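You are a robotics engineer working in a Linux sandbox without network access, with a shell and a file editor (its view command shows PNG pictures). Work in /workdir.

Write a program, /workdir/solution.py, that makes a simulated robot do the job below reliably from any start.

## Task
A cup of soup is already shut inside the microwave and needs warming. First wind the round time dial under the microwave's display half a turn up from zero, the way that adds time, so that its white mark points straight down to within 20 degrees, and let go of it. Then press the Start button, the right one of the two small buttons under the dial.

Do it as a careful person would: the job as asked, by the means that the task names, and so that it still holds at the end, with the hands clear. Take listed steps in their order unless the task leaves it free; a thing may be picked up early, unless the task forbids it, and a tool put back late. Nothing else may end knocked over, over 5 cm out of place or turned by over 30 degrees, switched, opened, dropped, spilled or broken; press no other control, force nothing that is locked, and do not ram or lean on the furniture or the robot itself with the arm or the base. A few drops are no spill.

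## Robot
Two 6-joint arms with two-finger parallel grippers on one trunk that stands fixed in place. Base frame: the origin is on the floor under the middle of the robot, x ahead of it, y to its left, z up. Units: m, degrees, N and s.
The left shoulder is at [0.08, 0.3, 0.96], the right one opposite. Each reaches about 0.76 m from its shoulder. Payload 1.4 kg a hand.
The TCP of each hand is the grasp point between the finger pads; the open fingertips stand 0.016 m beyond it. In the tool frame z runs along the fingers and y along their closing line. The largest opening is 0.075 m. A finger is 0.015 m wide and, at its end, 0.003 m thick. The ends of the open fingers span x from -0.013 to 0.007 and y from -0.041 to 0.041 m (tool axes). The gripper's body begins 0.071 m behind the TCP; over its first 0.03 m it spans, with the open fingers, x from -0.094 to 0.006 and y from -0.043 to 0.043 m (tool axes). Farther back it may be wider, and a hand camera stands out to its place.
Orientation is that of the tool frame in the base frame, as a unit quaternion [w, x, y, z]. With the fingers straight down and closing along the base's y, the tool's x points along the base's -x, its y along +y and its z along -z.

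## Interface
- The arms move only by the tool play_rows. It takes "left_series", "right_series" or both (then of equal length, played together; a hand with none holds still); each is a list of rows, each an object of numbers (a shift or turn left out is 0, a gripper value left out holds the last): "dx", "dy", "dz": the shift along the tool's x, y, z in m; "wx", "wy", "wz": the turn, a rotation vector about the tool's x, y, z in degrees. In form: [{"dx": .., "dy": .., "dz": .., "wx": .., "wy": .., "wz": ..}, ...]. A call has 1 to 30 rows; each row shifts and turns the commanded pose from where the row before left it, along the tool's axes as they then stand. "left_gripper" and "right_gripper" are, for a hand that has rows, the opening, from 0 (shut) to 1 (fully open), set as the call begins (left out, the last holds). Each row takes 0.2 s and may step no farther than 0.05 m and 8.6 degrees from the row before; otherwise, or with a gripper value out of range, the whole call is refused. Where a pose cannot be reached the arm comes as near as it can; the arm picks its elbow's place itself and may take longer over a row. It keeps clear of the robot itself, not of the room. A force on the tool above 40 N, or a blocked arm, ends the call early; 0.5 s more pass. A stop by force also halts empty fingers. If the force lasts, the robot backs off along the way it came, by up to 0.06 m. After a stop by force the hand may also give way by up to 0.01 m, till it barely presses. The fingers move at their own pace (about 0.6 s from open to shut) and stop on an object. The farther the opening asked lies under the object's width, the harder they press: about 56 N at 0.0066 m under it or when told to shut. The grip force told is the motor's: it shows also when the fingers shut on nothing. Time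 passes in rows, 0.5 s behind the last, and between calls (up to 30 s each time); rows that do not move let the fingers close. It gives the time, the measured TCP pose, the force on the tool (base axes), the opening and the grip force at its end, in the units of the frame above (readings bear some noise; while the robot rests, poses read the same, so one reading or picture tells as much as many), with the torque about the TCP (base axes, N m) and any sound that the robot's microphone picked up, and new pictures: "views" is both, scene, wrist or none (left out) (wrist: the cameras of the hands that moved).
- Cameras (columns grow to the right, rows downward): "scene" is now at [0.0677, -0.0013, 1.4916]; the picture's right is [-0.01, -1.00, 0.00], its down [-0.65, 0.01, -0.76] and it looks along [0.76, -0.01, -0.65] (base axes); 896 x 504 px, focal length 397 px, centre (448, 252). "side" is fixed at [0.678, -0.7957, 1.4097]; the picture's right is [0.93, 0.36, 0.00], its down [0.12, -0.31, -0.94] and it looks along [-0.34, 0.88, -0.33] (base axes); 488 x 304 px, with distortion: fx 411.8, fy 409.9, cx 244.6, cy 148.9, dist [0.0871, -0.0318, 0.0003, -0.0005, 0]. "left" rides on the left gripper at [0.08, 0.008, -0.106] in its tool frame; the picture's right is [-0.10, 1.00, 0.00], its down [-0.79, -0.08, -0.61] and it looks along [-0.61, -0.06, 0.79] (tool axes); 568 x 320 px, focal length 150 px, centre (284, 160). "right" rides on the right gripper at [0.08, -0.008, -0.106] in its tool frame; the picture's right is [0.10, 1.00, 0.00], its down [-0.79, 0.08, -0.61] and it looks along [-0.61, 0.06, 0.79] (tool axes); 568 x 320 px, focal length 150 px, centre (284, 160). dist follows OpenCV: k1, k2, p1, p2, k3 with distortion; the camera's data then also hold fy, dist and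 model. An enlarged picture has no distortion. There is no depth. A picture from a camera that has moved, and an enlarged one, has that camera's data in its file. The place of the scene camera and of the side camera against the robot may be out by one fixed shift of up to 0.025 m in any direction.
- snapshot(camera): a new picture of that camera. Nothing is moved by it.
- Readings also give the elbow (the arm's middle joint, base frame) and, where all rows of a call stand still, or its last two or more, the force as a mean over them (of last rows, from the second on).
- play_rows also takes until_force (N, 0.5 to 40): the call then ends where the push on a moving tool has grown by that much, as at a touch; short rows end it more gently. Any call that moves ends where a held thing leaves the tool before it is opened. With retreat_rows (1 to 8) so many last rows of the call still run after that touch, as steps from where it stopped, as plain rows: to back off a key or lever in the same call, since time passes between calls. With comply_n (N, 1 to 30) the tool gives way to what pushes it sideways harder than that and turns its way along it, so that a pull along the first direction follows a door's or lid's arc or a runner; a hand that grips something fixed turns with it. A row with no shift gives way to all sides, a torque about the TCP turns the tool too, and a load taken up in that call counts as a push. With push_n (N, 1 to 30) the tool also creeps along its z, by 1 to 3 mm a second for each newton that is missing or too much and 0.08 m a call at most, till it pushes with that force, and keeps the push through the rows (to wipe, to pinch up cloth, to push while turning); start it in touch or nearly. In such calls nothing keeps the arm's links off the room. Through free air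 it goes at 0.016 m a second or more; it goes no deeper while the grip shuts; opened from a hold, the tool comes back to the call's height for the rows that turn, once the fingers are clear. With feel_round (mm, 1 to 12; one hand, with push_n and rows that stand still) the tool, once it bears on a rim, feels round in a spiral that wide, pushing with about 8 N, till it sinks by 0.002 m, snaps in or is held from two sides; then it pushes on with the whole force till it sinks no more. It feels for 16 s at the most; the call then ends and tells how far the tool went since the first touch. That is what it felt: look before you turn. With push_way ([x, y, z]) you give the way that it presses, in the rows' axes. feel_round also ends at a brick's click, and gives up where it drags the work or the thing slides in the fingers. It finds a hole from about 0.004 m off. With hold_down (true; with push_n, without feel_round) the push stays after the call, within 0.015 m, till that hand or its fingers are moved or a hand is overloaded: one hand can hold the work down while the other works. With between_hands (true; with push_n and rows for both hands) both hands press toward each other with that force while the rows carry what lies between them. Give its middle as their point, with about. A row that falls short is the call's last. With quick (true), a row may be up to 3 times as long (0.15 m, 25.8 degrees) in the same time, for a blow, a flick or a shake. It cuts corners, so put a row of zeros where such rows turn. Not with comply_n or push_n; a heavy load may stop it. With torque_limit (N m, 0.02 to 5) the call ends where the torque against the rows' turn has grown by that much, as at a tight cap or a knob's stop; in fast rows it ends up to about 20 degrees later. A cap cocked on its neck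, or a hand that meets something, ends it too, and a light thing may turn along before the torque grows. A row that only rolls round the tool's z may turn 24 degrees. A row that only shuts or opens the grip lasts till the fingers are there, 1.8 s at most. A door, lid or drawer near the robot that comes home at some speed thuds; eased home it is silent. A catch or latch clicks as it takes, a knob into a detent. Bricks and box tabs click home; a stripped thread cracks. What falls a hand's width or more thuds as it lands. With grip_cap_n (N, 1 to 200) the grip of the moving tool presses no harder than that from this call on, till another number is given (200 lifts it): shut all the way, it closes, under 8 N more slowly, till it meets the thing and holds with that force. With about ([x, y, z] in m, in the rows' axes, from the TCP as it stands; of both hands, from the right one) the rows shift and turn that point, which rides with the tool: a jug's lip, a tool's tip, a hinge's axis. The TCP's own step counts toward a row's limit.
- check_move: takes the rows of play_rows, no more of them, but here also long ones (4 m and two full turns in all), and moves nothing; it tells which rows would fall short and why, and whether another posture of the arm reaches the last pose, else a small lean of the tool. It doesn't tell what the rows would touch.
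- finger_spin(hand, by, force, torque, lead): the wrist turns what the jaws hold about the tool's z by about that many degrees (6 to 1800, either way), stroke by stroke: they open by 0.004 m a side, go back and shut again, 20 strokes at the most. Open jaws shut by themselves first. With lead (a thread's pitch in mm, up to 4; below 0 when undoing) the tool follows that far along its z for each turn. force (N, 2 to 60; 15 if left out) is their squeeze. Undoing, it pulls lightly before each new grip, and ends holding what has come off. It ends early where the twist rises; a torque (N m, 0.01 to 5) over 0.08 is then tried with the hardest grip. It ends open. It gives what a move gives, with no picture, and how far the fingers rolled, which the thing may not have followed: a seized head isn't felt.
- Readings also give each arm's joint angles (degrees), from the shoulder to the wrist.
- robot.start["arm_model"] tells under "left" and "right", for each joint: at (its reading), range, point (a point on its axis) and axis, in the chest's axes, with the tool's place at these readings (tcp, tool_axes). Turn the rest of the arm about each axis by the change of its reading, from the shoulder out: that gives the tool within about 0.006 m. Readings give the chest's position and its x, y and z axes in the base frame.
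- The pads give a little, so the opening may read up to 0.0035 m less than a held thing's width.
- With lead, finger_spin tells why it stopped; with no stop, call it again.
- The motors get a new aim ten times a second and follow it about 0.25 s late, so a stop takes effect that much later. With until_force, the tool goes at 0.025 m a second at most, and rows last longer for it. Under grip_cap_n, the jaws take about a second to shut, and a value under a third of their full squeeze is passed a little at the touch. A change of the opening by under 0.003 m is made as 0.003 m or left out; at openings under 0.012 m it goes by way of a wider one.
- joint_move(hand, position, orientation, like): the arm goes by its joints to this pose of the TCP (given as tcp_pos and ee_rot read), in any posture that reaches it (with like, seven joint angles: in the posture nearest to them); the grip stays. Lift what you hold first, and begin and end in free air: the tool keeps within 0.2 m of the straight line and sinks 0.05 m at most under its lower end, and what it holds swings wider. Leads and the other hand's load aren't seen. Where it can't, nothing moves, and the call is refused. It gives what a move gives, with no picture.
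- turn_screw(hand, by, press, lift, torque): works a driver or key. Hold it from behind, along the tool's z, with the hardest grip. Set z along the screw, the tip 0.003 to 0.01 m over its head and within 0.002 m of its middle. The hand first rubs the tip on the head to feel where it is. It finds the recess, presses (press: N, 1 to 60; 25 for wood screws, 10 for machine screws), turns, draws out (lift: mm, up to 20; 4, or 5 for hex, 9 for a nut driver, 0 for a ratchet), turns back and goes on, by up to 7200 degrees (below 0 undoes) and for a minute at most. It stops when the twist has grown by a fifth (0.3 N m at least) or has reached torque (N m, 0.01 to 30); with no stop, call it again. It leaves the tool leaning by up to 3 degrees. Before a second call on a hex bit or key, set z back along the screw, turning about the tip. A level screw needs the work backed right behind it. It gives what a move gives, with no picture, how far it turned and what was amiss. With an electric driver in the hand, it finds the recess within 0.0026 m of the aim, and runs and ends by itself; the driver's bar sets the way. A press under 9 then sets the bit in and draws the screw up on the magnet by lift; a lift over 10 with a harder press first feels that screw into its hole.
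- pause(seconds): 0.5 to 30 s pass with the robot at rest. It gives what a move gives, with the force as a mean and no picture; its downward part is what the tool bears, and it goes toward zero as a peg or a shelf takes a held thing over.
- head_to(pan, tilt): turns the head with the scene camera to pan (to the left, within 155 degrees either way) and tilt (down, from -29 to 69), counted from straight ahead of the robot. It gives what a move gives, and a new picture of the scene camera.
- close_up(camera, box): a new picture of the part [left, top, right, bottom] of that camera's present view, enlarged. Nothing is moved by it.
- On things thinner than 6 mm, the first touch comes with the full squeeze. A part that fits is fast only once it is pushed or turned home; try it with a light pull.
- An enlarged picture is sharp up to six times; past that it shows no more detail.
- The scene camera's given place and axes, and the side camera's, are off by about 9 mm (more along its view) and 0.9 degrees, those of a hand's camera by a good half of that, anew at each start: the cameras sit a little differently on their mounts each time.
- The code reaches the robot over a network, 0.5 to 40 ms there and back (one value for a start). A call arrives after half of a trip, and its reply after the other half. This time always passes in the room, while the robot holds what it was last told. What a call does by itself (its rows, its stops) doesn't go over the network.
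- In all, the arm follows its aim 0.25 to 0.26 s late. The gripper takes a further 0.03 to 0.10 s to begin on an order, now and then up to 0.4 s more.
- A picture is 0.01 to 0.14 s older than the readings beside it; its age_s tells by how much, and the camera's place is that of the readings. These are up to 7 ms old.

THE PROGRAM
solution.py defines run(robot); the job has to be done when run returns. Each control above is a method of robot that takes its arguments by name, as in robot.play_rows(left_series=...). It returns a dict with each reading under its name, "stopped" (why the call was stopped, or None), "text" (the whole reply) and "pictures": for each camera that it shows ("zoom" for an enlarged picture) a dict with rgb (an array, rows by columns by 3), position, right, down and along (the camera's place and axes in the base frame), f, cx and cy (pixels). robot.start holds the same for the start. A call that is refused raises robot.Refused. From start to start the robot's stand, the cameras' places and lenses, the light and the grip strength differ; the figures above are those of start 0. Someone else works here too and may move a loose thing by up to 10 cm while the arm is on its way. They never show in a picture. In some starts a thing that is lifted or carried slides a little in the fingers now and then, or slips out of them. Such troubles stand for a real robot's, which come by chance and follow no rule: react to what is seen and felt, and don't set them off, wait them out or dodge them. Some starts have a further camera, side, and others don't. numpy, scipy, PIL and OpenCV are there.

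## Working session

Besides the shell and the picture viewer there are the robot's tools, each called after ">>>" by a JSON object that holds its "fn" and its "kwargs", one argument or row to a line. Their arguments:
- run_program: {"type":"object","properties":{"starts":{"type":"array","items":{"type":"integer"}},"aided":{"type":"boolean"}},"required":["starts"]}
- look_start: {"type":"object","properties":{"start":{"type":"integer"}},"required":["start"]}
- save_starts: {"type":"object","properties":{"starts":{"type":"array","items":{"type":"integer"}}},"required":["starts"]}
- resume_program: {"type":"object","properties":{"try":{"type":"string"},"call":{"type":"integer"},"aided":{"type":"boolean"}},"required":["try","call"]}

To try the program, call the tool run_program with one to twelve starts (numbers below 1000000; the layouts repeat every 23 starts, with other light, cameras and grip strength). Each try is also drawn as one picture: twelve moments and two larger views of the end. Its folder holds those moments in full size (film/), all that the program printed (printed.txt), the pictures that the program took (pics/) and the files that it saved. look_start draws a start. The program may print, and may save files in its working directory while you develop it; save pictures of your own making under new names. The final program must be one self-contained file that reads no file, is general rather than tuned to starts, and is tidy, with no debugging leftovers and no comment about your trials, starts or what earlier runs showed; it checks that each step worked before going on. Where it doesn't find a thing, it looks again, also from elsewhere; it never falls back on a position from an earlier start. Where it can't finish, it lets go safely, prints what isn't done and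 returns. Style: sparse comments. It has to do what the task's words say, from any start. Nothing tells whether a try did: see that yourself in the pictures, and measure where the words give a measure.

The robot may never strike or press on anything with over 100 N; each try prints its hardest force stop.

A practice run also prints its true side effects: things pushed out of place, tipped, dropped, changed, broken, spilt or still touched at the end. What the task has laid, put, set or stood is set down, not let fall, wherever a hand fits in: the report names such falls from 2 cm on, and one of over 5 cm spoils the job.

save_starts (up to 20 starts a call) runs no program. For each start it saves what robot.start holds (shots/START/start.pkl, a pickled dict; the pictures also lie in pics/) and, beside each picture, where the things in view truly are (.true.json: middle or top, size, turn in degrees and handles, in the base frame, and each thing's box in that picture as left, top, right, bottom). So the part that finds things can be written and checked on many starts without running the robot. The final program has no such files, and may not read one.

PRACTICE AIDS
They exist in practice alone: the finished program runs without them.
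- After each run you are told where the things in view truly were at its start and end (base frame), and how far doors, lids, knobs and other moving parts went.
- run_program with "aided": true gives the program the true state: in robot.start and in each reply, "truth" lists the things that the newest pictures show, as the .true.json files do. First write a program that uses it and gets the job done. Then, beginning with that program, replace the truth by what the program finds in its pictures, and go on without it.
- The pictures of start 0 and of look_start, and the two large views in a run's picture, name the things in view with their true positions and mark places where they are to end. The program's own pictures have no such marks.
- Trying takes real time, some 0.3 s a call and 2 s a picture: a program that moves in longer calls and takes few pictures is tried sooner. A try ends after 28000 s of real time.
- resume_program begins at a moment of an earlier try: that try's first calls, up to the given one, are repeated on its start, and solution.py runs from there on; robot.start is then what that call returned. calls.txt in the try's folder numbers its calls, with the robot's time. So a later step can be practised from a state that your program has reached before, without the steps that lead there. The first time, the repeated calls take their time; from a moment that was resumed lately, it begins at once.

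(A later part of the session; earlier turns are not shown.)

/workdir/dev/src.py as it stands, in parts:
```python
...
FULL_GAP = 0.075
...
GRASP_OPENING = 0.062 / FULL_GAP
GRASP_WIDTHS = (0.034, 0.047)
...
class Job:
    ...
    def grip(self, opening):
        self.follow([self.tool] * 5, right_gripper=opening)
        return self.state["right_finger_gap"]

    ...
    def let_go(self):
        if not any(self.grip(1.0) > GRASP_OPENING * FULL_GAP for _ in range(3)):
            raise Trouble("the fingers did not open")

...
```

>>> {"fn": "run_program", "kwargs": {
  "starts": [4,0],
  "aided": true
}}

```text
start 4: the program ran to its end; ended at 87 s after 70 calls; force stops 0; side effects: none; picture: runs/010_start4/film.png
truly, at the start (base frame, m): microwave time dial middle [0.601, -0.069, 1.057], turned to 0.0 degrees (shut 0.0, open 330.0); microwave start button middle [0.61, -0.091, 0.949], slid to -0.0 (shut 0.0, open 0.002); slice of bread middle [0.477, -0.27, 0.907]; slice of bread middle [0.477, -0.42, 0.907]; toaster browning dial middle [0.66, -0.31, 0.938], turned to 100.0 degrees (shut 0.0, open 250.0); toaster cancel button middle [0.663, -0.25, 0.938], slid to -0.0 (shut 0.0, open 0.002); panino roll middle [0.482, -0.629, 0.914]; microwave door middle [0.626, 0.176, 1.051], turned to 0.0 degrees (shut 0.0, open 100.0); microwave stop button middle [0.61, -0.047, 0.949], slid to -0.0 (shut 0.0, open 0.002); right pan cupboard door middle [0.4, -0.199, 0.484], turned to 0.0 degrees (shut 0.0, open 100.0); left pan cupboard door middle [0.4, 0.199, 0.484], turned to 0.0 degrees (shut 0.0, open 100.0)
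truly, at the end (base frame, m): microwave time dial middle [0.601, -0.069, 1.057], turned to 180.5 degrees (shut 0.0, open 330.0); microwave start button middle [0.61, -0.091, 0.949], slid to -0.0 (shut 0.0, open 0.002); slice of bread middle [0.477, -0.27, 0.907]; microwave stop button middle [0.61, -0.047, 0.949], slid to -0.0 (shut 0.0, open 0.002); toaster cancel button middle [0.663, -0.25, 0.938], slid to -0.0 (shut 0.0, open 0.002); slice of bread middle [0.477, -0.42, 0.907]; toaster browning dial middle [0.66, -0.31, 0.938], turned to 100.0 degrees (shut 0.0, open 250.0); toaster lever middle [0.769, -0.28, 1.026], slid to -0.0 (shut 0.0, open 0.076); microwave door middle [0.626, 0.176, 1.051], turned to 0.0 degrees (shut 0.0, open 100.0); toaster middle [0.8, -0.28, 0.995], turned -90.0 degrees; left pan cupboard door middle [0.4, 0.199, 0.484], turned to 0.0 degrees (shut 0.0, open 100.0)
truly, parts that move: microwave time dial turns from 0 (shut) to 330 (open) degrees: 0 at the start, 0 to 211.2 on the way, 180.5 at the end; microwave start button slides from 0 (shut) to 2 (open) mm: -0 at the start, -0 to 2 on the way, -0 at the end; toaster browning dial turns from 0 (shut) to 250 (open) degrees: 100 at the start, 100 to 100 on the way, 100 at the end; toaster cancel button slides from 0 (shut) to 2 (open) mm: -0 at the start, -0 to -0 on the way, -0 at the end; microwave door turns from 0 (shut) to 100 (open) degrees: 0 at the start, 0 to 0 on the way, 0 at the end; microwave stop button slides from 0 (shut) to 2 (open) mm: -0 at the start, -0 to -0 on the way, -0 at the end; right pan cupboard door turns from 0 (shut) to 100 (open) degrees: 0 at the start, 0 to 0 on the way, 0 at the end; left pan cupboard door turns from 0 (shut) to 100 (open) degrees: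 0 at the start, 0 to 0 on the way, 0 at the end
Interrupted: injected.
Done: the dial stands at half a turn and the microwave is running.

start 0: the program ran to its end; ended at 87 s after 67 calls; force stops 0; side effects: none; picture: runs/010_start0/film.png
truly, at the start (base frame, m): microwave time dial middle [0.551, -0.018, 1.057], turned to 0.0 degrees (shut 0.0, open 330.0); microwave start button middle [0.56, -0.041, 0.949], slid to -0.0 (shut 0.0, open 0.002); slice of bread middle [0.427, -0.37, 0.907]; panino roll middle [0.432, -0.579, 0.914]; microwave door middle [0.576, 0.226, 1.051], turned to 0.0 degrees (shut 0.0, open 100.0); slice of bread middle [0.427, -0.22, 0.907]; microwave stop button middle [0.56, 0.003, 0.949], slid to -0.0 (shut 0.0, open 0.002); toaster browning dial middle [0.61, -0.26, 0.938], turned to 100.0 degrees (shut 0.0, open 250.0); side plate middle [0.428, -0.85, 0.908], turned -90.0 degrees
truly, at the end (base frame, m): microwave time dial middle [0.551, -0.018, 1.057], turned to 180.4 degrees (shut 0.0, open 330.0); microwave start button middle [0.56, -0.041, 0.949], slid to -0.0 (shut 0.0, open 0.002); slice of bread middle [0.427, -0.22, 0.907]; microwave stop button middle [0.56, 0.003, 0.949], slid to -0.0 (shut 0.0, open 0.002); microwave door middle [0.576, 0.226, 1.051], turned to 0.0 degrees (shut 0.0, open 100.0); toaster cancel button middle [0.613, -0.2, 0.938], slid to -0.0 (shut 0.0, open 0.002); slice of bread middle [0.427, -0.37, 0.907]; toaster browning dial middle [0.61, -0.26, 0.938], turned to 100.0 degrees (shut 0.0, open 250.0); toaster lever middle [0.719, -0.23, 1.026], slid to -0.0 (shut 0.0, open 0.076); toaster middle [0.75, -0.23, 0.995], turned -90.0 degrees
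truly, parts that move: microwave time dial turns from 0 (shut) to 330 (open) degrees: 0 at the start, 0 to 211.3 on the way, 180.4 at the end; microwave start button slides from 0 (shut) to 2 (open) mm: -0 at the start, -0 to 2 on the way, -0 at the end; microwave door turns from 0 (shut) to 100 (open) degrees: 0 at the start, 0 to 0 on the way, 0 at the end; microwave stop button slides from 0 (shut) to 2 (open) mm: -0 at the start, -0 to -0 on the way, -0 at the end; toaster browning dial turns from 0 (shut) to 250 (open) degrees: 100 at the start, 100 to 100 on the way, 100 at the end; toaster cancel button slides from 0 (shut) to 2 (open) mm: -0 at the start, -0 to -0 on the way, -0 at the end; toaster lever slides from 0 (shut) to 76 (open) mm: -0 at the start, -0 to -0 on the way, -0 at the end; microwave turntable turns from 0 (shut) to 90 (open) degrees: 0 at the start, 0 to 160.7 on the way, 160.7 at the end
Interrupted: injected.
Done: the dial stands at half a turn and the microwave is running.
```

```bash
cd /workdir/dev && grep -h "^mark" ../runs/010_start*/trace.txt | tr '\n' ' '; python3 - <<'EOF'
s=open('/workdir/dev/src.py').read()
s=s.replace("        if self.grip(1.0) < GRASP_OPENING * FULL_GAP and self.grip(1.0) < GRASP_WIDTHS[1]:\n","        if not any(self.grip(1.0) > GRASP_OPENING * FULL_GAP for _ in range(3)):\n")
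open('/workdir/dev/src.py','w').write(s)
EOF
cat src.py wrap.py > ../solution.py
```

```text
mark -1.173727842417783 mark 119.89227759904898 mark 119.93671025252246 mark 119.79250085795877 mark 121.17166448110424 mark 211.38015262035125 mark 181.5018823332283 mark -0.5482092222521455 mark 118.92314778074928 mark 119.23280421889956 mark 118.65233470979001 mark 120.4655529474862 mark 211.77515054709096 mark 181.85317882600782 
```

>>> {"fn": "run_program", "kwargs": {
  "starts": [100,101,102,103,104,105,106,107,108,109,110,111]
}}

```text
start 100: the program ran to its end; ended at 62 s after 51 calls; force stops 0; side effects: none; picture: runs/011_start100/film.png
truly, at the start (base frame, m): microwave time dial middle [0.601, -0.018, 1.057], turned to 0.0 degrees (shut 0.0, open 330.0); microwave start button middle [0.61, -0.041, 0.949], slid to -0.0 (shut 0.0, open 0.002); slice of bread middle [0.477, -0.37, 0.907]; slice of bread middle [0.477, -0.22, 0.907]; panino roll middle [0.482, -0.579, 0.914]; toaster browning dial middle [0.66, -0.26, 0.938], turned to 100.0 degrees (shut 0.0, open 250.0); microwave door middle [0.626, 0.226, 1.051], turned to 0.0 degrees (shut 0.0, open 100.0); left pan cupboard door middle [0.4, 0.249, 0.484], turned to 0.0 degrees (shut 0.0, open 100.0); microwave stop button middle [0.61, 0.003, 0.949], slid to -0.0 (shut 0.0, open 0.002); right pan cupboard door middle [0.4, -0.149, 0.484], turned to 0.0 degrees (shut 0.0, open 100.0)
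truly, at the end (base frame, m): microwave time dial middle [0.601, -0.018, 1.057], turned to 180.1 degrees (shut 0.0, open 330.0); microwave start button middle [0.61, -0.041, 0.949], slid to -0.0 (shut 0.0, open 0.002); slice of bread middle [0.477, -0.22, 0.907]; microwave stop button middle [0.61, 0.003, 0.949], slid to -0.0 (shut 0.0, open 0.002); toaster cancel button middle [0.663, -0.2, 0.938], slid to -0.0 (shut 0.0, open 0.002); slice of bread middle [0.477, -0.37, 0.907]; toaster browning dial middle [0.66, -0.26, 0.938], turned to 100.0 degrees (shut 0.0, open 250.0); toaster lever middle [0.769, -0.23, 1.026], slid to -0.0 (shut 0.0, open 0.076); microwave door middle [0.626, 0.226, 1.051], turned to 0.0 degrees (shut 0.0, open 100.0); toaster middle [0.8, -0.23, 0.995], turned -90.0 degrees; left pan cupboard door middle [0.4, 0.249, 0.484], turned to 0.0 degrees (shut 0.0, open 100.0)
truly, parts that move: microwave time dial turns from 0 (shut) to 330 (open) degrees: 0 at the start, 0 to 180.1 on the way, 180.1 at the end; microwave start button slides from 0 (shut) to 2 (open) mm: -0 at the start, -0 to 2 on the way, -0 at the end; toaster browning dial turns from 0 (shut) to 250 (open) degrees: 100 at the start, 100 to 100 on the way, 100 at the end; microwave door turns from 0 (shut) to 100 (open) degrees: 0 at the start, 0 to 0 on the way, 0 at the end; left pan cupboard door turns from 0 (shut) to 100 (open) degrees: 0 at the start, 0 to 0 on the way, 0 at the end; microwave stop button slides from 0 (shut) to 2 (open) mm: -0 at the start, -0 to -0 on the way, -0 at the end; right pan cupboard door turns from 0 (shut) to 100 (open) degrees: 0 at the start, 0 to 0 on the way, 0 at the end; toaster cancel button slides from 0 (shut) to 2 (open) mm: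 -0 at the start, -0 to -0 on the way, -0 at the end
Done: the dial stands at half a turn and the microwave is running.

start 101: the program ran to its end; ended at 46 s after 33 calls; force stops 0; side effects: none; picture: runs/011_start101/film.png
truly, at the start (base frame, m): microwave time dial middle [0.551, -0.018, 1.057], turned to 0.0 degrees (shut 0.0, open 330.0); microwave start button middle [0.56, -0.041, 0.949], slid to -0.0 (shut 0.0, open 0.002); slice of bread middle [0.427, -0.37, 0.907]; panino roll middle [0.432, -0.579, 0.914]; microwave door middle [0.576, 0.226, 1.051], turned to 0.0 degrees (shut 0.0, open 100.0); slice of bread middle [0.427, -0.22, 0.907]; microwave stop button middle [0.56, 0.003, 0.949], slid to -0.0 (shut 0.0, open 0.002); toaster browning dial middle [0.61, -0.26, 0.938], turned to 100.0 degrees (shut 0.0, open 250.0); side plate middle [0.428, -0.85, 0.908], turned -90.0 degrees
truly, at the end (base frame, m): microwave time dial middle [0.551, -0.018, 1.057], turned to 180.2 degrees (shut 0.0, open 330.0); microwave start button middle [0.56, -0.041, 0.949], slid to -0.0 (shut 0.0, open 0.002); slice of bread middle [0.427, -0.22, 0.907]; microwave stop button middle [0.56, 0.003, 0.949], slid to -0.0 (shut 0.0, open 0.002); toaster cancel button middle [0.613, -0.2, 0.938], slid to -0.0 (shut 0.0, open 0.002); microwave door middle [0.576, 0.226, 1.051], turned to 0.0 degrees (shut 0.0, open 100.0); toaster browning dial middle [0.61, -0.26, 0.938], turned to 100.0 degrees (shut 0.0, open 250.0); slice of bread middle [0.427, -0.37, 0.907]; toaster lever middle [0.719, -0.23, 1.026], slid to -0.0 (shut 0.0, open 0.076); toaster middle [0.75, -0.23, 0.995], turned -90.0 degrees
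truly, parts that move: microwave time dial turns from 0 (shut) to 330 (open) degrees: 0 at the start, 0 to 180.2 on the way, 180.2 at the end; microwave start button slides from 0 (shut) to 2 (open) mm: -0 at the start, -0 to 2 on the way, -0 at the end; microwave door turns from 0 (shut) to 100 (open) degrees: 0 at the start, 0 to 0 on the way, 0 at the end; microwave stop button slides from 0 (shut) to 2 (open) mm: -0 at the start, -0 to -0 on the way, -0 at the end; toaster browning dial turns from 0 (shut) to 250 (open) degrees: 100 at the start, 100 to 100 on the way, 100 at the end; toaster cancel button slides from 0 (shut) to 2 (open) mm: -0 at the start, -0 to -0 on the way, -0 at the end; toaster lever slides from 0 (shut) to 76 (open) mm: -0 at the start, -0 to -0 on the way, -0 at the end; microwave turntable turns from 0 (shut) to 90 (open) degrees: 0 at the start, 0 to 158.7 on the way, 158.7 at the end
Done: the dial stands at half a turn and the microwave is running.

start 102: the program ran to its end; ended at 49 s after 34 calls; force stops 0; side effects: none; picture: runs/011_start102/film.png
truly, at the start (base frame, m): microwave time dial middle [0.601, -0.069, 1.057], turned to 0.0 degrees (shut 0.0, open 330.0); microwave start button middle [0.61, -0.091, 0.949], slid to -0.0 (shut 0.0, open 0.002); slice of bread middle [0.477, -0.27, 0.907]; slice of bread middle [0.477, -0.42, 0.907]; toaster browning dial middle [0.66, -0.31, 0.938], turned to 100.0 degrees (shut 0.0, open 250.0); toaster cancel button middle [0.663, -0.25, 0.938], slid to -0.0 (shut 0.0, open 0.002); panino roll middle [0.482, -0.629, 0.914]; microwave door middle [0.626, 0.176, 1.051], turned to 0.0 degrees (shut 0.0, open 100.0); microwave stop button middle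 [0.61, -0.047, 0.949], slid to -0.0 (shut 0.0, open 0.002); left pan cupboard door middle [0.4, 0.199, 0.484], turned to 0.0 degrees (shut 0.0, open 100.0); right pan cupboard door middle [0.4, -0.199, 0.484], turned to 0.0 degrees (shut 0.0, open 100.0)
truly, at the end (base frame, m): microwave time dial middle [0.601, -0.069, 1.057], turned to 180.4 degrees (shut 0.0, open 330.0); microwave start button middle [0.61, -0.091, 0.949], slid to -0.0 (shut 0.0, open 0.002); slice of bread middle [0.477, -0.27, 0.907]; microwave stop button middle [0.61, -0.047, 0.949], slid to -0.0 (shut 0.0, open 0.002); toaster cancel button middle [0.663, -0.25, 0.938], slid to -0.0 (shut 0.0, open 0.002); toaster browning dial middle [0.66, -0.31, 0.938], turned to 100.0 degrees (shut 0.0, open 250.0); slice of bread middle [0.477, -0.42, 0.907]; toaster lever middle [0.769, -0.28, 1.026], slid to -0.0 (shut 0.0, open 0.076); microwave door middle [0.626, 0.176, 1.051], turned to 0.0 degrees (shut 0.0, open 100.0); toaster middle [0.8, -0.28, 0.995], turned -90.0 degrees; left pan cupboard door middle [0.4, 0.199, 0.484], turned to 0.0 degrees (shut 0.0, open 100.0)
truly, parts that move: microwave time dial turns from 0 (shut) to 330 (open) degrees: 0 at the start, 0 to 181 on the way, 180.4 at the end; microwave start button slides from 0 (shut) to 2 (open) mm: -0 at the start, -0 to 2 on the way, -0 at the end; toaster browning dial turns from 0 (shut) to 250 (open) degrees: 100 at the start, 100 to 100 on the way, 100 at the end; toaster cancel button slides from 0 (shut) to 2 (open) mm: -0 at the start, -0 to -0 on the way, -0 at the end; microwave door turns from 0 (shut) to 100 (open) degrees: 0 at the start, 0 to 0 on the way, 0 at the end; microwave stop button slides from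 0 (shut) to 2 (open) mm: -0 at the start, -0 to -0 on the way, -0 at the end; left pan cupboard door turns from 0 (shut) to 100 (open) degrees: 0 at the start, 0 to 0 on the way, 0 at the end; right pan cupboard door turns from 0 (shut) to 100 (open) degrees: 0 at the start, 0 to 0 on the way, 0 at the end
Done: the dial stands at half a turn and the microwave is running.

start 103: the program ran to its end; ended at 48 s after 34 calls; force stops 0; side effects: none; picture: runs/011_start103/film.png
truly, at the start (base frame, m): microwave time dial middle [0.601, -0.018, 1.057], turned to 0.0 degrees (shut 0.0, open 330.0); microwave start button middle [0.61, -0.041, 0.949], slid to -0.0 (shut 0.0, open 0.002); slice of bread middle [0.477, -0.37, 0.907]; slice of bread middle [0.477, -0.22, 0.907]; panino roll middle [0.482, -0.579, 0.914]; toaster browning dial middle [0.66, -0.26, 0.938], turned to 100.0 degrees (shut 0.0, open 250.0); microwave door middle [0.626, 0.226, 1.051], turned to 0.0 degrees (shut 0.0, open 100.0); toaster cancel button middle [0.663, -0.2, 0.938], slid to -0.0 (shut 0.0, open 0.002); left pan cupboard door middle [0.4, 0.249, 0.484], turned to 0.0 degrees (shut 0.0, open 100.0); microwave stop button middle [0.61, 0.003, 0.949], slid to -0.0 (shut 0.0, open 0.002); right pan cupboard door middle [0.4, -0.149, 0.484], turned to 0.0 degrees (shut 0.0, open 100.0)
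truly, at the end (base frame, m): microwave time dial middle [0.601, -0.018, 1.057], turned to 180.5 degrees (shut 0.0, open 330.0); microwave start button middle [0.61, -0.041, 0.949], slid to -0.0 (shut 0.0, open 0.002); slice of bread middle [0.477, -0.22, 0.907]; microwave stop button middle [0.61, 0.003, 0.949], slid to -0.0 (shut 0.0, open 0.002); toaster cancel button middle [0.663, -0.2, 0.938], slid to -0.0 (shut 0.0, open 0.002); toaster browning dial middle [0.66, -0.26, 0.938], turned to 100.0 degrees (shut 0.0, open 250.0); slice of bread middle [0.477, -0.37, 0.907]; toaster lever middle [0.769, -0.23, 1.026], slid to -0.0 (shut 0.0, open 0.076); microwave door middle [0.626, 0.226, 1.051], turned to 0.0 degrees (shut 0.0, open 100.0); toaster middle [0.8, -0.23, 0.995], turned -90.0 degrees; left pan cupboard door middle [0.4, 0.249, 0.484], turned to 0.0 degrees (shut 0.0, open 100.0)
truly, parts that move: microwave time dial turns from 0 (shut) to 330 (open) degrees: 0 at the start, 0 to 180.5 on the way, 180.5 at the end; microwave start button slides from 0 (shut) to 2 (open) mm: -0 at the start, -0 to 2 on the way, -0 at the end; toaster browning dial turns from 0 (shut) to 250 (open) degrees: 100 at the start, 100 to 100 on the way, 100 at the end; microwave door turns from 0 (shut) to 100 (open) degrees: 0 at the start, 0 to 0 on the way, 0 at the end; toaster cancel button slides from 0 (shut) to 2 (open) mm: -0 at the start, -0 to -0 on the way, -0 at the end; left pan cupboard door turns from 0 (shut) to 100 (open) degrees: 0 at the start, 0 to 0 on the way, 0 at the end; microwave stop button slides from 0 (shut) to 2 (open) mm: -0 at the start, -0 to -0 on the way, -0 at the end; right pan cupboard door turns from 0 (shut) to 100 (open) degrees: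 0 at the start, 0 to 0 on the way, 0 at the end
Done: the dial stands at half a turn and the microwave is running.

start 104: the program ran to its end; ended at 46 s after 33 calls; force stops 0; side effects: none; picture: runs/011_start104/film.png
truly, at the start (base frame, m): microwave time dial middle [0.551, -0.018, 1.057], turned to 0.0 degrees (shut 0.0, open 330.0); microwave start button middle [0.56, -0.041, 0.949], slid to -0.0 (shut 0.0, open 0.002); slice of bread middle [0.427, -0.37, 0.907]; panino roll middle [0.432, -0.579, 0.914]; microwave door middle [0.576, 0.226, 1.051], turned to 0.0 degrees (shut 0.0, open 100.0); slice of bread middle [0.427, -0.22, 0.907]; microwave stop button middle [0.56, 0.003, 0.949], slid to -0.0 (shut 0.0, open 0.002); toaster browning dial middle [0.61, -0.26, 0.938], turned to 100.0 degrees (shut 0.0, open 250.0)
truly, at the end (base frame, m): microwave time dial middle [0.551, -0.018, 1.057], turned to 180.3 degrees (shut 0.0, open 330.0); microwave start button middle [0.56, -0.041, 0.949], slid to -0.0 (shut 0.0, open 0.002); slice of bread middle [0.427, -0.22, 0.907]; microwave stop button middle [0.56, 0.003, 0.949], slid to -0.0 (shut 0.0, open 0.002); microwave door middle [0.576, 0.226, 1.051], turned to 0.0 degrees (shut 0.0, open 100.0); toaster cancel button middle [0.613, -0.2, 0.938], slid to -0.0 (shut 0.0, open 0.002); toaster browning dial middle [0.61, -0.26, 0.938], turned to 100.0 degrees (shut 0.0, open 250.0); slice of bread middle [0.427, -0.37, 0.907]; toaster lever middle [0.719, -0.23, 1.026], slid to -0.0 (shut 0.0, open 0.076); toaster middle [0.75, -0.23, 0.995], turned -90.0 degrees; coffee cup middle [0.745, 0.224, 0.985], turned 152.0 degrees
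truly, parts that move: microwave time dial turns from 0 (shut) to 330 (open) degrees: 0 at the start, 0 to 180.3 on the way, 180.3 at the end; microwave start button slides from 0 (shut) to 2 (open) mm: -0 at the start, -0 to 2 on the way, -0 at the end; microwave door turns from 0 (shut) to 100 (open) degrees: 0 at the start, 0 to 0 on the way, 0 at the end; microwave stop button slides from 0 (shut) to 2 (open) mm: -0 at the start, -0 to -0 on the way, -0 at the end; toaster browning dial turns from 0 (shut) to 250 (open) degrees: 100 at the start, 100 to 100 on the way, 100 at the end; toaster cancel button slides from 0 (shut) to 2 (open) mm: -0 at the start, -0 to -0 on the way, -0 at the end; toaster lever slides from 0 (shut) to 76 (open) mm: -0 at the start, -0 to -0 on the way, -0 at the end; microwave turntable turns from 0 (shut) to 90 (open) degrees: 0 at the start, 0 to 158.1 on the way, 158.1 at the end
Done: the dial stands at half a turn and the microwave is running.

start 105: the program ran to its end; ended at 47 s after 32 calls; force stops 0; side effects: none; picture: runs/011_start105/film.png
truly, at the start (base frame, m): microwave time dial middle [0.601, -0.069, 1.057], turned to 0.0 degrees (shut 0.0, open 330.0); microwave start button middle [0.61, -0.091, 0.949], slid to -0.0 (shut 0.0, open 0.002); slice of bread middle [0.477, -0.27, 0.907]; slice of bread middle [0.477, -0.42, 0.907]; toaster browning dial middle [0.66, -0.31, 0.938], turned to 100.0 degrees (shut 0.0, open 250.0); toaster cancel button middle [0.663, -0.25, 0.938], slid to -0.0 (shut 0.0, open 0.002); panino roll middle [0.482, -0.629, 0.914]; microwave door middle [0.626, 0.176, 1.051], turned to 0.0 degrees (shut 0.0, open 100.0); microwave stop button middle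 [0.61, -0.047, 0.949], slid to -0.0 (shut 0.0, open 0.002); right pan cupboard door middle [0.4, -0.199, 0.484], turned to 0.0 degrees (shut 0.0, open 100.0); left pan cupboard door middle [0.4, 0.199, 0.484], turned to 0.0 degrees (shut 0.0, open 100.0)
truly, at the end (base frame, m): microwave time dial middle [0.601, -0.069, 1.057], turned to 180.4 degrees (shut 0.0, open 330.0); microwave start button middle [0.61, -0.091, 0.949], slid to -0.0 (shut 0.0, open 0.002); slice of bread middle [0.477, -0.27, 0.907]; microwave stop button middle [0.61, -0.047, 0.949], slid to -0.0 (shut 0.0, open 0.002); toaster cancel button middle [0.663, -0.25, 0.938], slid to -0.0 (shut 0.0, open 0.002); slice of bread middle [0.477, -0.42, 0.907]; toaster browning dial middle [0.66, -0.31, 0.938], turned to 100.0 degrees (shut 0.0, open 250.0); toaster lever middle [0.769, -0.28, 1.026], slid to -0.0 (shut 0.0, open 0.076); microwave door middle [0.626, 0.176, 1.051], turned to 0.0 degrees (shut 0.0, open 100.0); toaster middle [0.8, -0.28, 0.995], turned -90.0 degrees; left pan cupboard door middle [0.4, 0.199, 0.484], turned to 0.0 degrees (shut 0.0, open 100.0)
truly, parts that move: microwave time dial turns from 0 (shut) to 330 (open) degrees: 0 at the start, 0 to 180.4 on the way, 180.4 at the end; microwave start button slides from 0 (shut) to 2 (open) mm: -0 at the start, -0 to 2 on the way, -0 at the end; toaster browning dial turns from 0 (shut) to 250 (open) degrees: 100 at the start, 100 to 100 on the way, 100 at the end; toaster cancel button slides from 0 (shut) to 2 (open) mm: -0 at the start, -0 to -0 on the way, -0 at the end; microwave door turns from 0 (shut) to 100 (open) degrees: 0 at the start, 0 to 0 on the way, 0 at the end; microwave stop button slides from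 0 (shut) to 2 (open) mm: -0 at the start, -0 to -0 on the way, -0 at the end; right pan cupboard door turns from 0 (shut) to 100 (open) degrees: 0 at the start, 0 to 0 on the way, 0 at the end; left pan cupboard door turns from 0 (shut) to 100 (open) degrees: 0 at the start, 0 to 0 on the way, 0 at the end
Done: the dial stands at half a turn and the microwave is running.

start 106: the program ran to its end; ended at 48 s after 34 calls; force stops 0; side effects: none; picture: runs/011_start106/film.png
truly, at the start (base frame, m): microwave time dial middle [0.601, -0.018, 1.057], turned to 0.0 degrees (shut 0.0, open 330.0); microwave start button middle [0.61, -0.041, 0.949], slid to -0.0 (shut 0.0, open 0.002); slice of bread middle [0.477, -0.37, 0.907]; slice of bread middle [0.477, -0.22, 0.907]; panino roll middle [0.482, -0.579, 0.914]; toaster browning dial middle [0.66, -0.26, 0.938], turned to 100.0 degrees (shut 0.0, open 250.0); microwave door middle [0.626, 0.226, 1.051], turned to 0.0 degrees (shut 0.0, open 100.0); left pan cupboard door middle [0.4, 0.249, 0.484], turned to 0.0 degrees (shut 0.0, open 100.0); microwave stop button middle [0.61, 0.003, 0.949], slid to -0.0 (shut 0.0, open 0.002); right pan cupboard door middle [0.4, -0.149, 0.484], turned to 0.0 degrees (shut 0.0, open 100.0)
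truly, at the end (base frame, m): microwave time dial middle [0.601, -0.018, 1.057], turned to 180.4 degrees (shut 0.0, open 330.0); microwave start button middle [0.61, -0.041, 0.949], slid to -0.0 (shut 0.0, open 0.002); slice of bread middle [0.477, -0.22, 0.907]; microwave stop button middle [0.61, 0.003, 0.949], slid to -0.0 (shut 0.0, open 0.002); toaster cancel button middle [0.663, -0.2, 0.938], slid to -0.0 (shut 0.0, open 0.002); toaster browning dial middle [0.66, -0.26, 0.938], turned to 100.0 degrees (shut 0.0, open 250.0); slice of bread middle [0.477, -0.37, 0.907]; toaster lever middle [0.769, -0.23, 1.026], slid to -0.0 (shut 0.0, open 0.076); microwave door middle [0.626, 0.226, 1.051], turned to 0.0 degrees (shut 0.0, open 100.0); toaster middle [0.8, -0.23, 0.995], turned -90.0 degrees; left pan cupboard door middle [0.4, 0.249, 0.484], turned to 0.0 degrees (shut 0.0, open 100.0)
truly, parts that move: microwave time dial turns from 0 (shut) to 330 (open) degrees: 0 at the start, 0 to 180.9 on the way, 180.4 at the end; microwave start button slides from 0 (shut) to 2 (open) mm: -0 at the start, -0 to 2 on the way, -0 at the end; toaster browning dial turns from 0 (shut) to 250 (open) degrees: 100 at the start, 100 to 100 on the way, 100 at the end; microwave door turns from 0 (shut) to 100 (open) degrees: 0 at the start, 0 to 0 on the way, 0 at the end; left pan cupboard door turns from 0 (shut) to 100 (open) degrees: 0 at the start, 0 to 0 on the way, 0 at the end; microwave stop button slides from 0 (shut) to 2 (open) mm: -0 at the start, -0 to -0 on the way, -0 at the end; right pan cupboard door turns from 0 (shut) to 100 (open) degrees: 0 at the start, 0 to 0 on the way, 0 at the end; toaster cancel button slides from 0 (shut) to 2 (open) mm: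 -0 at the start, -0 to -0 on the way, -0 at the end
Done: the dial stands at half a turn and the microwave is running.

start 107: the program ran to its end; ended at 47 s after 32 calls; force stops 0; side effects: none; picture: runs/011_start107/film.png
truly, at the start (base frame, m): microwave time dial middle [0.601, -0.069, 1.057], turned to 0.0 degrees (shut 0.0, open 330.0); microwave start button middle [0.61, -0.091, 0.949], slid to -0.0 (shut 0.0, open 0.002); slice of bread middle [0.477, -0.27, 0.907]; slice of bread middle [0.477, -0.42, 0.907]; toaster browning dial middle [0.66, -0.31, 0.938], turned to 100.0 degrees (shut 0.0, open 250.0); toaster cancel button middle [0.663, -0.25, 0.938], slid to -0.0 (shut 0.0, open 0.002); panino roll middle [0.482, -0.629, 0.914]; microwave door middle [0.626, 0.176, 1.051], turned to 0.0 degrees (shut 0.0, open 100.0); microwave stop button middle [0.61, -0.047, 0.949], slid to -0.0 (shut 0.0, open 0.002); left pan cupboard door middle [0.4, 0.199, 0.484], turned to 0.0 degrees (shut 0.0, open 100.0); right pan cupboard door middle [0.4, -0.199, 0.484], turned to 0.0 degrees (shut 0.0, open 100.0)
truly, at the end (base frame, m): microwave time dial middle [0.601, -0.069, 1.057], turned to 180.3 degrees (shut 0.0, open 330.0); microwave start button middle [0.61, -0.091, 0.949], slid to -0.0 (shut 0.0, open 0.002); slice of bread middle [0.477, -0.27, 0.907]; microwave stop button middle [0.61, -0.047, 0.949], slid to -0.0 (shut 0.0, open 0.002); toaster cancel button middle [0.663, -0.25, 0.938], slid to -0.0 (shut 0.0, open 0.002); slice of bread middle [0.477, -0.42, 0.907]; toaster browning dial middle [0.66, -0.31, 0.938], turned to 100.0 degrees (shut 0.0, open 250.0); toaster lever middle [0.769,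 -0.28, 1.026], slid to -0.0 (shut 0.0, open 0.076); microwave door middle [0.626, 0.176, 1.051], turned to 0.0 degrees (shut 0.0, open 100.0); toaster middle [0.8, -0.28, 0.995], turned -90.0 degrees; left pan cupboard door middle [0.4, 0.199, 0.484], turned to 0.0 degrees (shut 0.0, open 100.0)
truly, parts that move: microwave time dial turns from 0 (shut) to 330 (open) degrees: 0 at the start, 0 to 180.3 on the way, 180.3 at the end; microwave start button slides from 0 (shut) to 2 (open) mm: -0 at the start, -0 to 2 on the way, -0 at the end; toaster browning dial turns from 0 (shut) to 250 (open) degrees: 100 at the start, 100 to 100 on the way, 100 at the end; toaster cancel button slides from 0 (shut) to 2 (open) mm: -0 at the start, -0 to -0 on the way, -0 at the end; microwave door turns from 0 (shut) to 100 (open) degrees: 0 at the start, 0 to 0 on the way, 0 at the end; microwave stop button slides from 0 (shut) to 2 (open) mm: -0 at the start, -0 to -0 on the way, -0 at the end; left pan cupboard door turns from 0 (shut) to 100 (open) degrees: 0 at the start, 0 to 0 on the way, 0 at the end; right pan cupboard door turns from 0 (shut) to 100 (open) degrees: 0 at the start, 0 to 0 on the way, 0 at the end
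Done: the dial stands at half a turn and the microwave is running.

start 108: the program ran to its end; ended at 47 s after 32 calls; force stops 0; side effects: none; picture: runs/011_start108/film.png
truly, at the start (base frame, m): microwave time dial middle [0.601, -0.018, 1.057], turned to 0.0 degrees (shut 0.0, open 330.0); microwave start button middle [0.61, -0.041, 0.949], slid to -0.0 (shut 0.0, open 0.002); slice of bread middle [0.477, -0.37, 0.907]; slice of bread middle [0.477, -0.22, 0.907]; panino roll middle [0.482, -0.579, 0.914]; toaster browning dial middle [0.66, -0.26, 0.938], turned to 100.0 degrees (shut 0.0, open 250.0); microwave door middle [0.626, 0.226, 1.051], turned to 0.0 degrees (shut 0.0, open 100.0); toaster cancel button middle [0.663, -0.2, 0.938], slid to -0.0 (shut 0.0, open 0.002); left pan cupboard door middle [0.4, 0.249, 0.484], turned to 0.0 degrees (shut 0.0, open 100.0); microwave stop button middle [0.61, 0.003, 0.949], slid to -0.0 (shut 0.0, open 0.002); right pan cupboard door middle [0.4, -0.149, 0.484], turned to 0.0 degrees (shut 0.0, open 100.0)
truly, at the end (base frame, m): microwave time dial middle [0.601, -0.018, 1.057], turned to 180.4 degrees (shut 0.0, open 330.0); microwave start button middle [0.61, -0.041, 0.949], slid to -0.0 (shut 0.0, open 0.002); slice of bread middle [0.477, -0.22, 0.907]; microwave stop button middle [0.61, 0.003, 0.949], slid to -0.0 (shut 0.0, open 0.002); toaster cancel button middle [0.663, -0.2, 0.938], slid to -0.0 (shut 0.0, open 0.002); toaster browning dial middle [0.66, -0.26, 0.938], turned to 100.0 degrees (shut 0.0, open 250.0); slice of bread middle [0.477, -0.37, 0.907]; toaster lever middle [0.769, -0.23, 1.026], slid to -0.0 (shut 0.0, open 0.076); microwave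 door middle [0.626, 0.226, 1.051], turned to 0.0 degrees (shut 0.0, open 100.0); toaster middle [0.8, -0.23, 0.995], turned -90.0 degrees; left pan cupboard door middle [0.4, 0.249, 0.484], turned to 0.0 degrees (shut 0.0, open 100.0)
truly, parts that move: microwave time dial turns from 0 (shut) to 330 (open) degrees: 0 at the start, 0 to 180.8 on the way, 180.4 at the end; microwave start button slides from 0 (shut) to 2 (open) mm: -0 at the start, -0 to 2 on the way, -0 at the end; toaster browning dial turns from 0 (shut) to 250 (open) degrees: 100 at the start, 100 to 100 on the way, 100 at the end; microwave door turns from 0 (shut) to 100 (open) degrees: 0 at the start, 0 to 0 on the way, 0 at the end; toaster cancel button slides from 0 (shut) to 2 (open) mm: -0 at the start, -0 to -0 on the way, -0 at the end; left pan cupboard door turns from 0 (shut) to 100 (open) degrees: 0 at the start, 0 to 0 on the way, 0 at the end; microwave stop button slides from 0 (shut) to 2 (open) mm: -0 at the start, -0 to -0 on the way, -0 at the end; right pan cupboard door turns from 0 (shut) to 100 (open) degrees: 0 at the start, 0 to 0 on the way, 0 at the end
Done: the dial stands at half a turn and the microwave is running.

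start 109: the program ran to its end; ended at 46 s after 32 calls; force stops 0; side effects: none; picture: runs/011_start109/film.png
truly, at the start (base frame, m): microwave time dial middle [0.601, -0.069, 1.057], turned to 0.0 degrees (shut 0.0, open 330.0); microwave start button middle [0.61, -0.091, 0.949], slid to -0.0 (shut 0.0, open 0.002); slice of bread middle [0.477, -0.27, 0.907]; slice of bread middle [0.477, -0.42, 0.907]; toaster browning dial middle [0.66, -0.31, 0.938], turned to 100.0 degrees (shut 0.0, open 250.0); toaster cancel button middle [0.663, -0.25, 0.938], slid to -0.0 (shut 0.0, open 0.002); panino roll middle [0.482, -0.629, 0.914]; microwave door middle [0.626, 0.176, 1.051], turned to 0.0 degrees (shut 0.0, open 100.0); microwave stop button middle [0.61, -0.047, 0.949], slid to -0.0 (shut 0.0, open 0.002); right pan cupboard door middle [0.4, -0.199, 0.484], turned to 0.0 degrees (shut 0.0, open 100.0); left pan cupboard door middle [0.4, 0.199, 0.484], turned to 0.0 degrees (shut 0.0, open 100.0)
truly, at the end (base frame, m): microwave time dial middle [0.601, -0.069, 1.057], turned to 179.7 degrees (shut 0.0, open 330.0); microwave start button middle [0.61, -0.091, 0.949], slid to -0.0 (shut 0.0, open 0.002); slice of bread middle [0.477, -0.27, 0.907]; microwave stop button middle [0.61, -0.047, 0.949], slid to -0.0 (shut 0.0, open 0.002); toaster cancel button middle [0.663, -0.25, 0.938], slid to -0.0 (shut 0.0, open 0.002); toaster browning dial middle [0.66, -0.31, 0.938], turned to 100.0 degrees (shut 0.0, open 250.0); slice of bread middle [0.477, -0.42, 0.907]; toaster lever middle [0.769, -0.28, 1.026], slid to -0.0 (shut 0.0, open 0.076); microwave door middle [0.626, 0.176, 1.051], turned to 0.0 degrees (shut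 0.0, open 100.0); toaster middle [0.8, -0.28, 0.995], turned -90.0 degrees; left pan cupboard door middle [0.4, 0.199, 0.484], turned to 0.0 degrees (shut 0.0, open 100.0)
truly, parts that move: microwave time dial turns from 0 (shut) to 330 (open) degrees: 0 at the start, 0 to 179.7 on the way, 179.7 at the end; microwave start button slides from 0 (shut) to 2 (open) mm: -0 at the start, -0 to 2 on the way, -0 at the end; toaster browning dial turns from 0 (shut) to 250 (open) degrees: 100 at the start, 100 to 100 on the way, 100 at the end; toaster cancel button slides from 0 (shut) to 2 (open) mm: -0 at the start, -0 to -0 on the way, -0 at the end; microwave door turns from 0 (shut) to 100 (open) degrees: 0 at the start, 0 to 0 on the way, 0 at the end; microwave stop button slides from 0 (shut) to 2 (open) mm: -0 at the start, -0 to -0 on the way, -0 at the end; right pan cupboard door turns from 0 (shut) to 100 (open) degrees: 0 at the start, 0 to 0 on the way, 0 at the end; left pan cupboard door turns from 0 (shut) to 100 (open) degrees: 0 at the start, 0 to 0 on the way, 0 at the end
Done: the dial stands at half a turn and the microwave is running.

start 110: the program ran to its end; ended at 48 s after 32 calls; force stops 0; side effects: none; picture: runs/011_start110/film.png
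truly, at the start (base frame, m): microwave time dial middle [0.601, -0.018, 1.057], turned to 0.0 degrees (shut 0.0, open 330.0); microwave start button middle [0.61, -0.041, 0.949], slid to -0.0 (shut 0.0, open 0.002); slice of bread middle [0.477, -0.37, 0.907]; slice of bread middle [0.477, -0.22, 0.907]; panino roll middle [0.482, -0.579, 0.914]; toaster browning dial middle [0.66, -0.26, 0.938], turned to 100.0 degrees (shut 0.0, open 250.0); microwave door middle [0.626, 0.226, 1.051], turned to 0.0 degrees (shut 0.0, open 100.0); left pan cupboard door middle [0.4, 0.249, 0.484], turned to 0.0 degrees (shut 0.0, open 100.0); microwave stop button middle [0.61, 0.003, 0.949], slid to -0.0 (shut 0.0, open 0.002); right pan cupboard door middle [0.4, -0.149, 0.484], turned to 0.0 degrees (shut 0.0, open 100.0)
truly, at the end (base frame, m): microwave time dial middle [0.601, -0.018, 1.057], turned to 179.9 degrees (shut 0.0, open 330.0); microwave start button middle [0.61, -0.041, 0.949], slid to -0.0 (shut 0.0, open 0.002); slice of bread middle [0.477, -0.22, 0.907]; microwave stop button middle [0.61, 0.003, 0.949], slid to -0.0 (shut 0.0, open 0.002); toaster cancel button middle [0.663, -0.2, 0.938], slid to -0.0 (shut 0.0, open 0.002); slice of bread middle [0.477, -0.37, 0.907]; toaster browning dial middle [0.66, -0.26, 0.938], turned to 100.0 degrees (shut 0.0, open 250.0); toaster lever middle [0.769, -0.23, 1.026], slid to -0.0 (shut 0.0, open 0.076); microwave door middle [0.626, 0.226, 1.051], turned to 0.0 degrees (shut 0.0, open 100.0); toaster middle [0.8, -0.23, 0.995], turned -90.0 degrees; left pan cupboard door middle [0.4, 0.249, 0.484], turned to 0.0 degrees (shut 0.0, open 100.0)
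truly, parts that move: microwave time dial turns from 0 (shut) to 330 (open) degrees: 0 at the start, 0 to 179.9 on the way, 179.9 at the end; microwave start button slides from 0 (shut) to 2 (open) mm: -0 at the start, -0 to 2 on the way, -0 at the end; toaster browning dial turns from 0 (shut) to 250 (open) degrees: 100 at the start, 100 to 100 on the way, 100 at the end; microwave door turns from 0 (shut) to 100 (open) degrees: 0 at the start, 0 to 0 on the way, 0 at the end; left pan cupboard door turns from 0 (shut) to 100 (open) degrees: 0 at the start, 0 to 0 on the way, 0 at the end; microwave stop button slides from 0 (shut) to 2 (open) mm: -0 at the start, -0 to -0 on the way, -0 at the end; right pan cupboard door turns from 0 (shut) to 100 (open) degrees: 0 at the start, 0 to 0 on the way, 0 at the end; toaster cancel button slides from 0 (shut) to 2 (open) mm: -0 at the start, -0 to -0 on the way, -0 at the end
Done: the dial stands at half a turn and the microwave is running.

start 111: the program ran to its end; ended at 49 s after 34 calls; force stops 0; side effects: none; picture: runs/011_start111/film.png
truly, at the start (base frame, m): microwave time dial middle [0.601, -0.018, 1.057], turned to 0.0 degrees (shut 0.0, open 330.0); microwave start button middle [0.61, -0.041, 0.949], slid to -0.0 (shut 0.0, open 0.002); slice of bread middle [0.477, -0.37, 0.907]; slice of bread middle [0.477, -0.22, 0.907]; panino roll middle [0.482, -0.579, 0.914]; toaster browning dial middle [0.66, -0.26, 0.938], turned to 100.0 degrees (shut 0.0, open 250.0); microwave door middle [0.626, 0.226, 1.051], turned to 0.0 degrees (shut 0.0, open 100.0); toaster cancel button middle [0.663, -0.2, 0.938], slid to -0.0 (shut 0.0, open 0.002); left pan cupboard door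 middle [0.4, 0.249, 0.484], turned to 0.0 degrees (shut 0.0, open 100.0); microwave stop button middle [0.61, 0.003, 0.949], slid to -0.0 (shut 0.0, open 0.002); right pan cupboard door middle [0.4, -0.149, 0.484], turned to 0.0 degrees (shut 0.0, open 100.0)
truly, at the end (base frame, m): microwave time dial middle [0.601, -0.018, 1.057], turned to 180.7 degrees (shut 0.0, open 330.0); microwave start button middle [0.61, -0.041, 0.949], slid to -0.0 (shut 0.0, open 0.002); slice of bread middle [0.477, -0.22, 0.907]; microwave stop button middle [0.61, 0.003, 0.949], slid to -0.0 (shut 0.0, open 0.002); toaster cancel button middle [0.663, -0.2, 0.938], slid to -0.0 (shut 0.0, open 0.002); slice of bread middle [0.477, -0.37, 0.907]; toaster browning dial middle [0.66, -0.26, 0.938], turned to 100.0 degrees (shut 0.0, open 250.0); toaster lever middle [0.769, -0.23, 1.026], slid to -0.0 (shut 0.0, open 0.076); microwave door middle [0.626, 0.226, 1.051], turned to 0.0 degrees (shut 0.0, open 100.0); toaster middle [0.8, -0.23, 0.995], turned -90.0 degrees; left pan cupboard door middle [0.4, 0.249, 0.484], turned to 0.0 degrees (shut 0.0, open 100.0)
truly, parts that move: microwave time dial turns from 0 (shut) to 330 (open) degrees: 0 at the start, 0 to 180.7 on the way, 180.7 at the end; microwave start button slides from 0 (shut) to 2 (open) mm: -0 at the start, -0 to 2 on the way, -0 at the end; toaster browning dial turns from 0 (shut) to 250 (open) degrees: 100 at the start, 100 to 100 on the way, 100 at the end; microwave door turns from 0 (shut) to 100 (open) degrees: 0 at the start, 0 to 0 on the way, 0 at the end; toaster cancel button slides from 0 (shut) to 2 (open) mm: -0 at the start, -0 to -0 on the way, -0 at the end; left pan cupboard door turns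 from 0 (shut) to 100 (open) degrees: 0 at the start, 0 to 0 on the way, 0 at the end; microwave stop button slides from 0 (shut) to 2 (open) mm: -0 at the start, -0 to -0 on the way, -0 at the end; right pan cupboard door turns from 0 (shut) to 100 (open) degrees: 0 at the start, 0 to 0 on the way, 0 at the end
Done: the dial stands at half a turn and the microwave is running.
```

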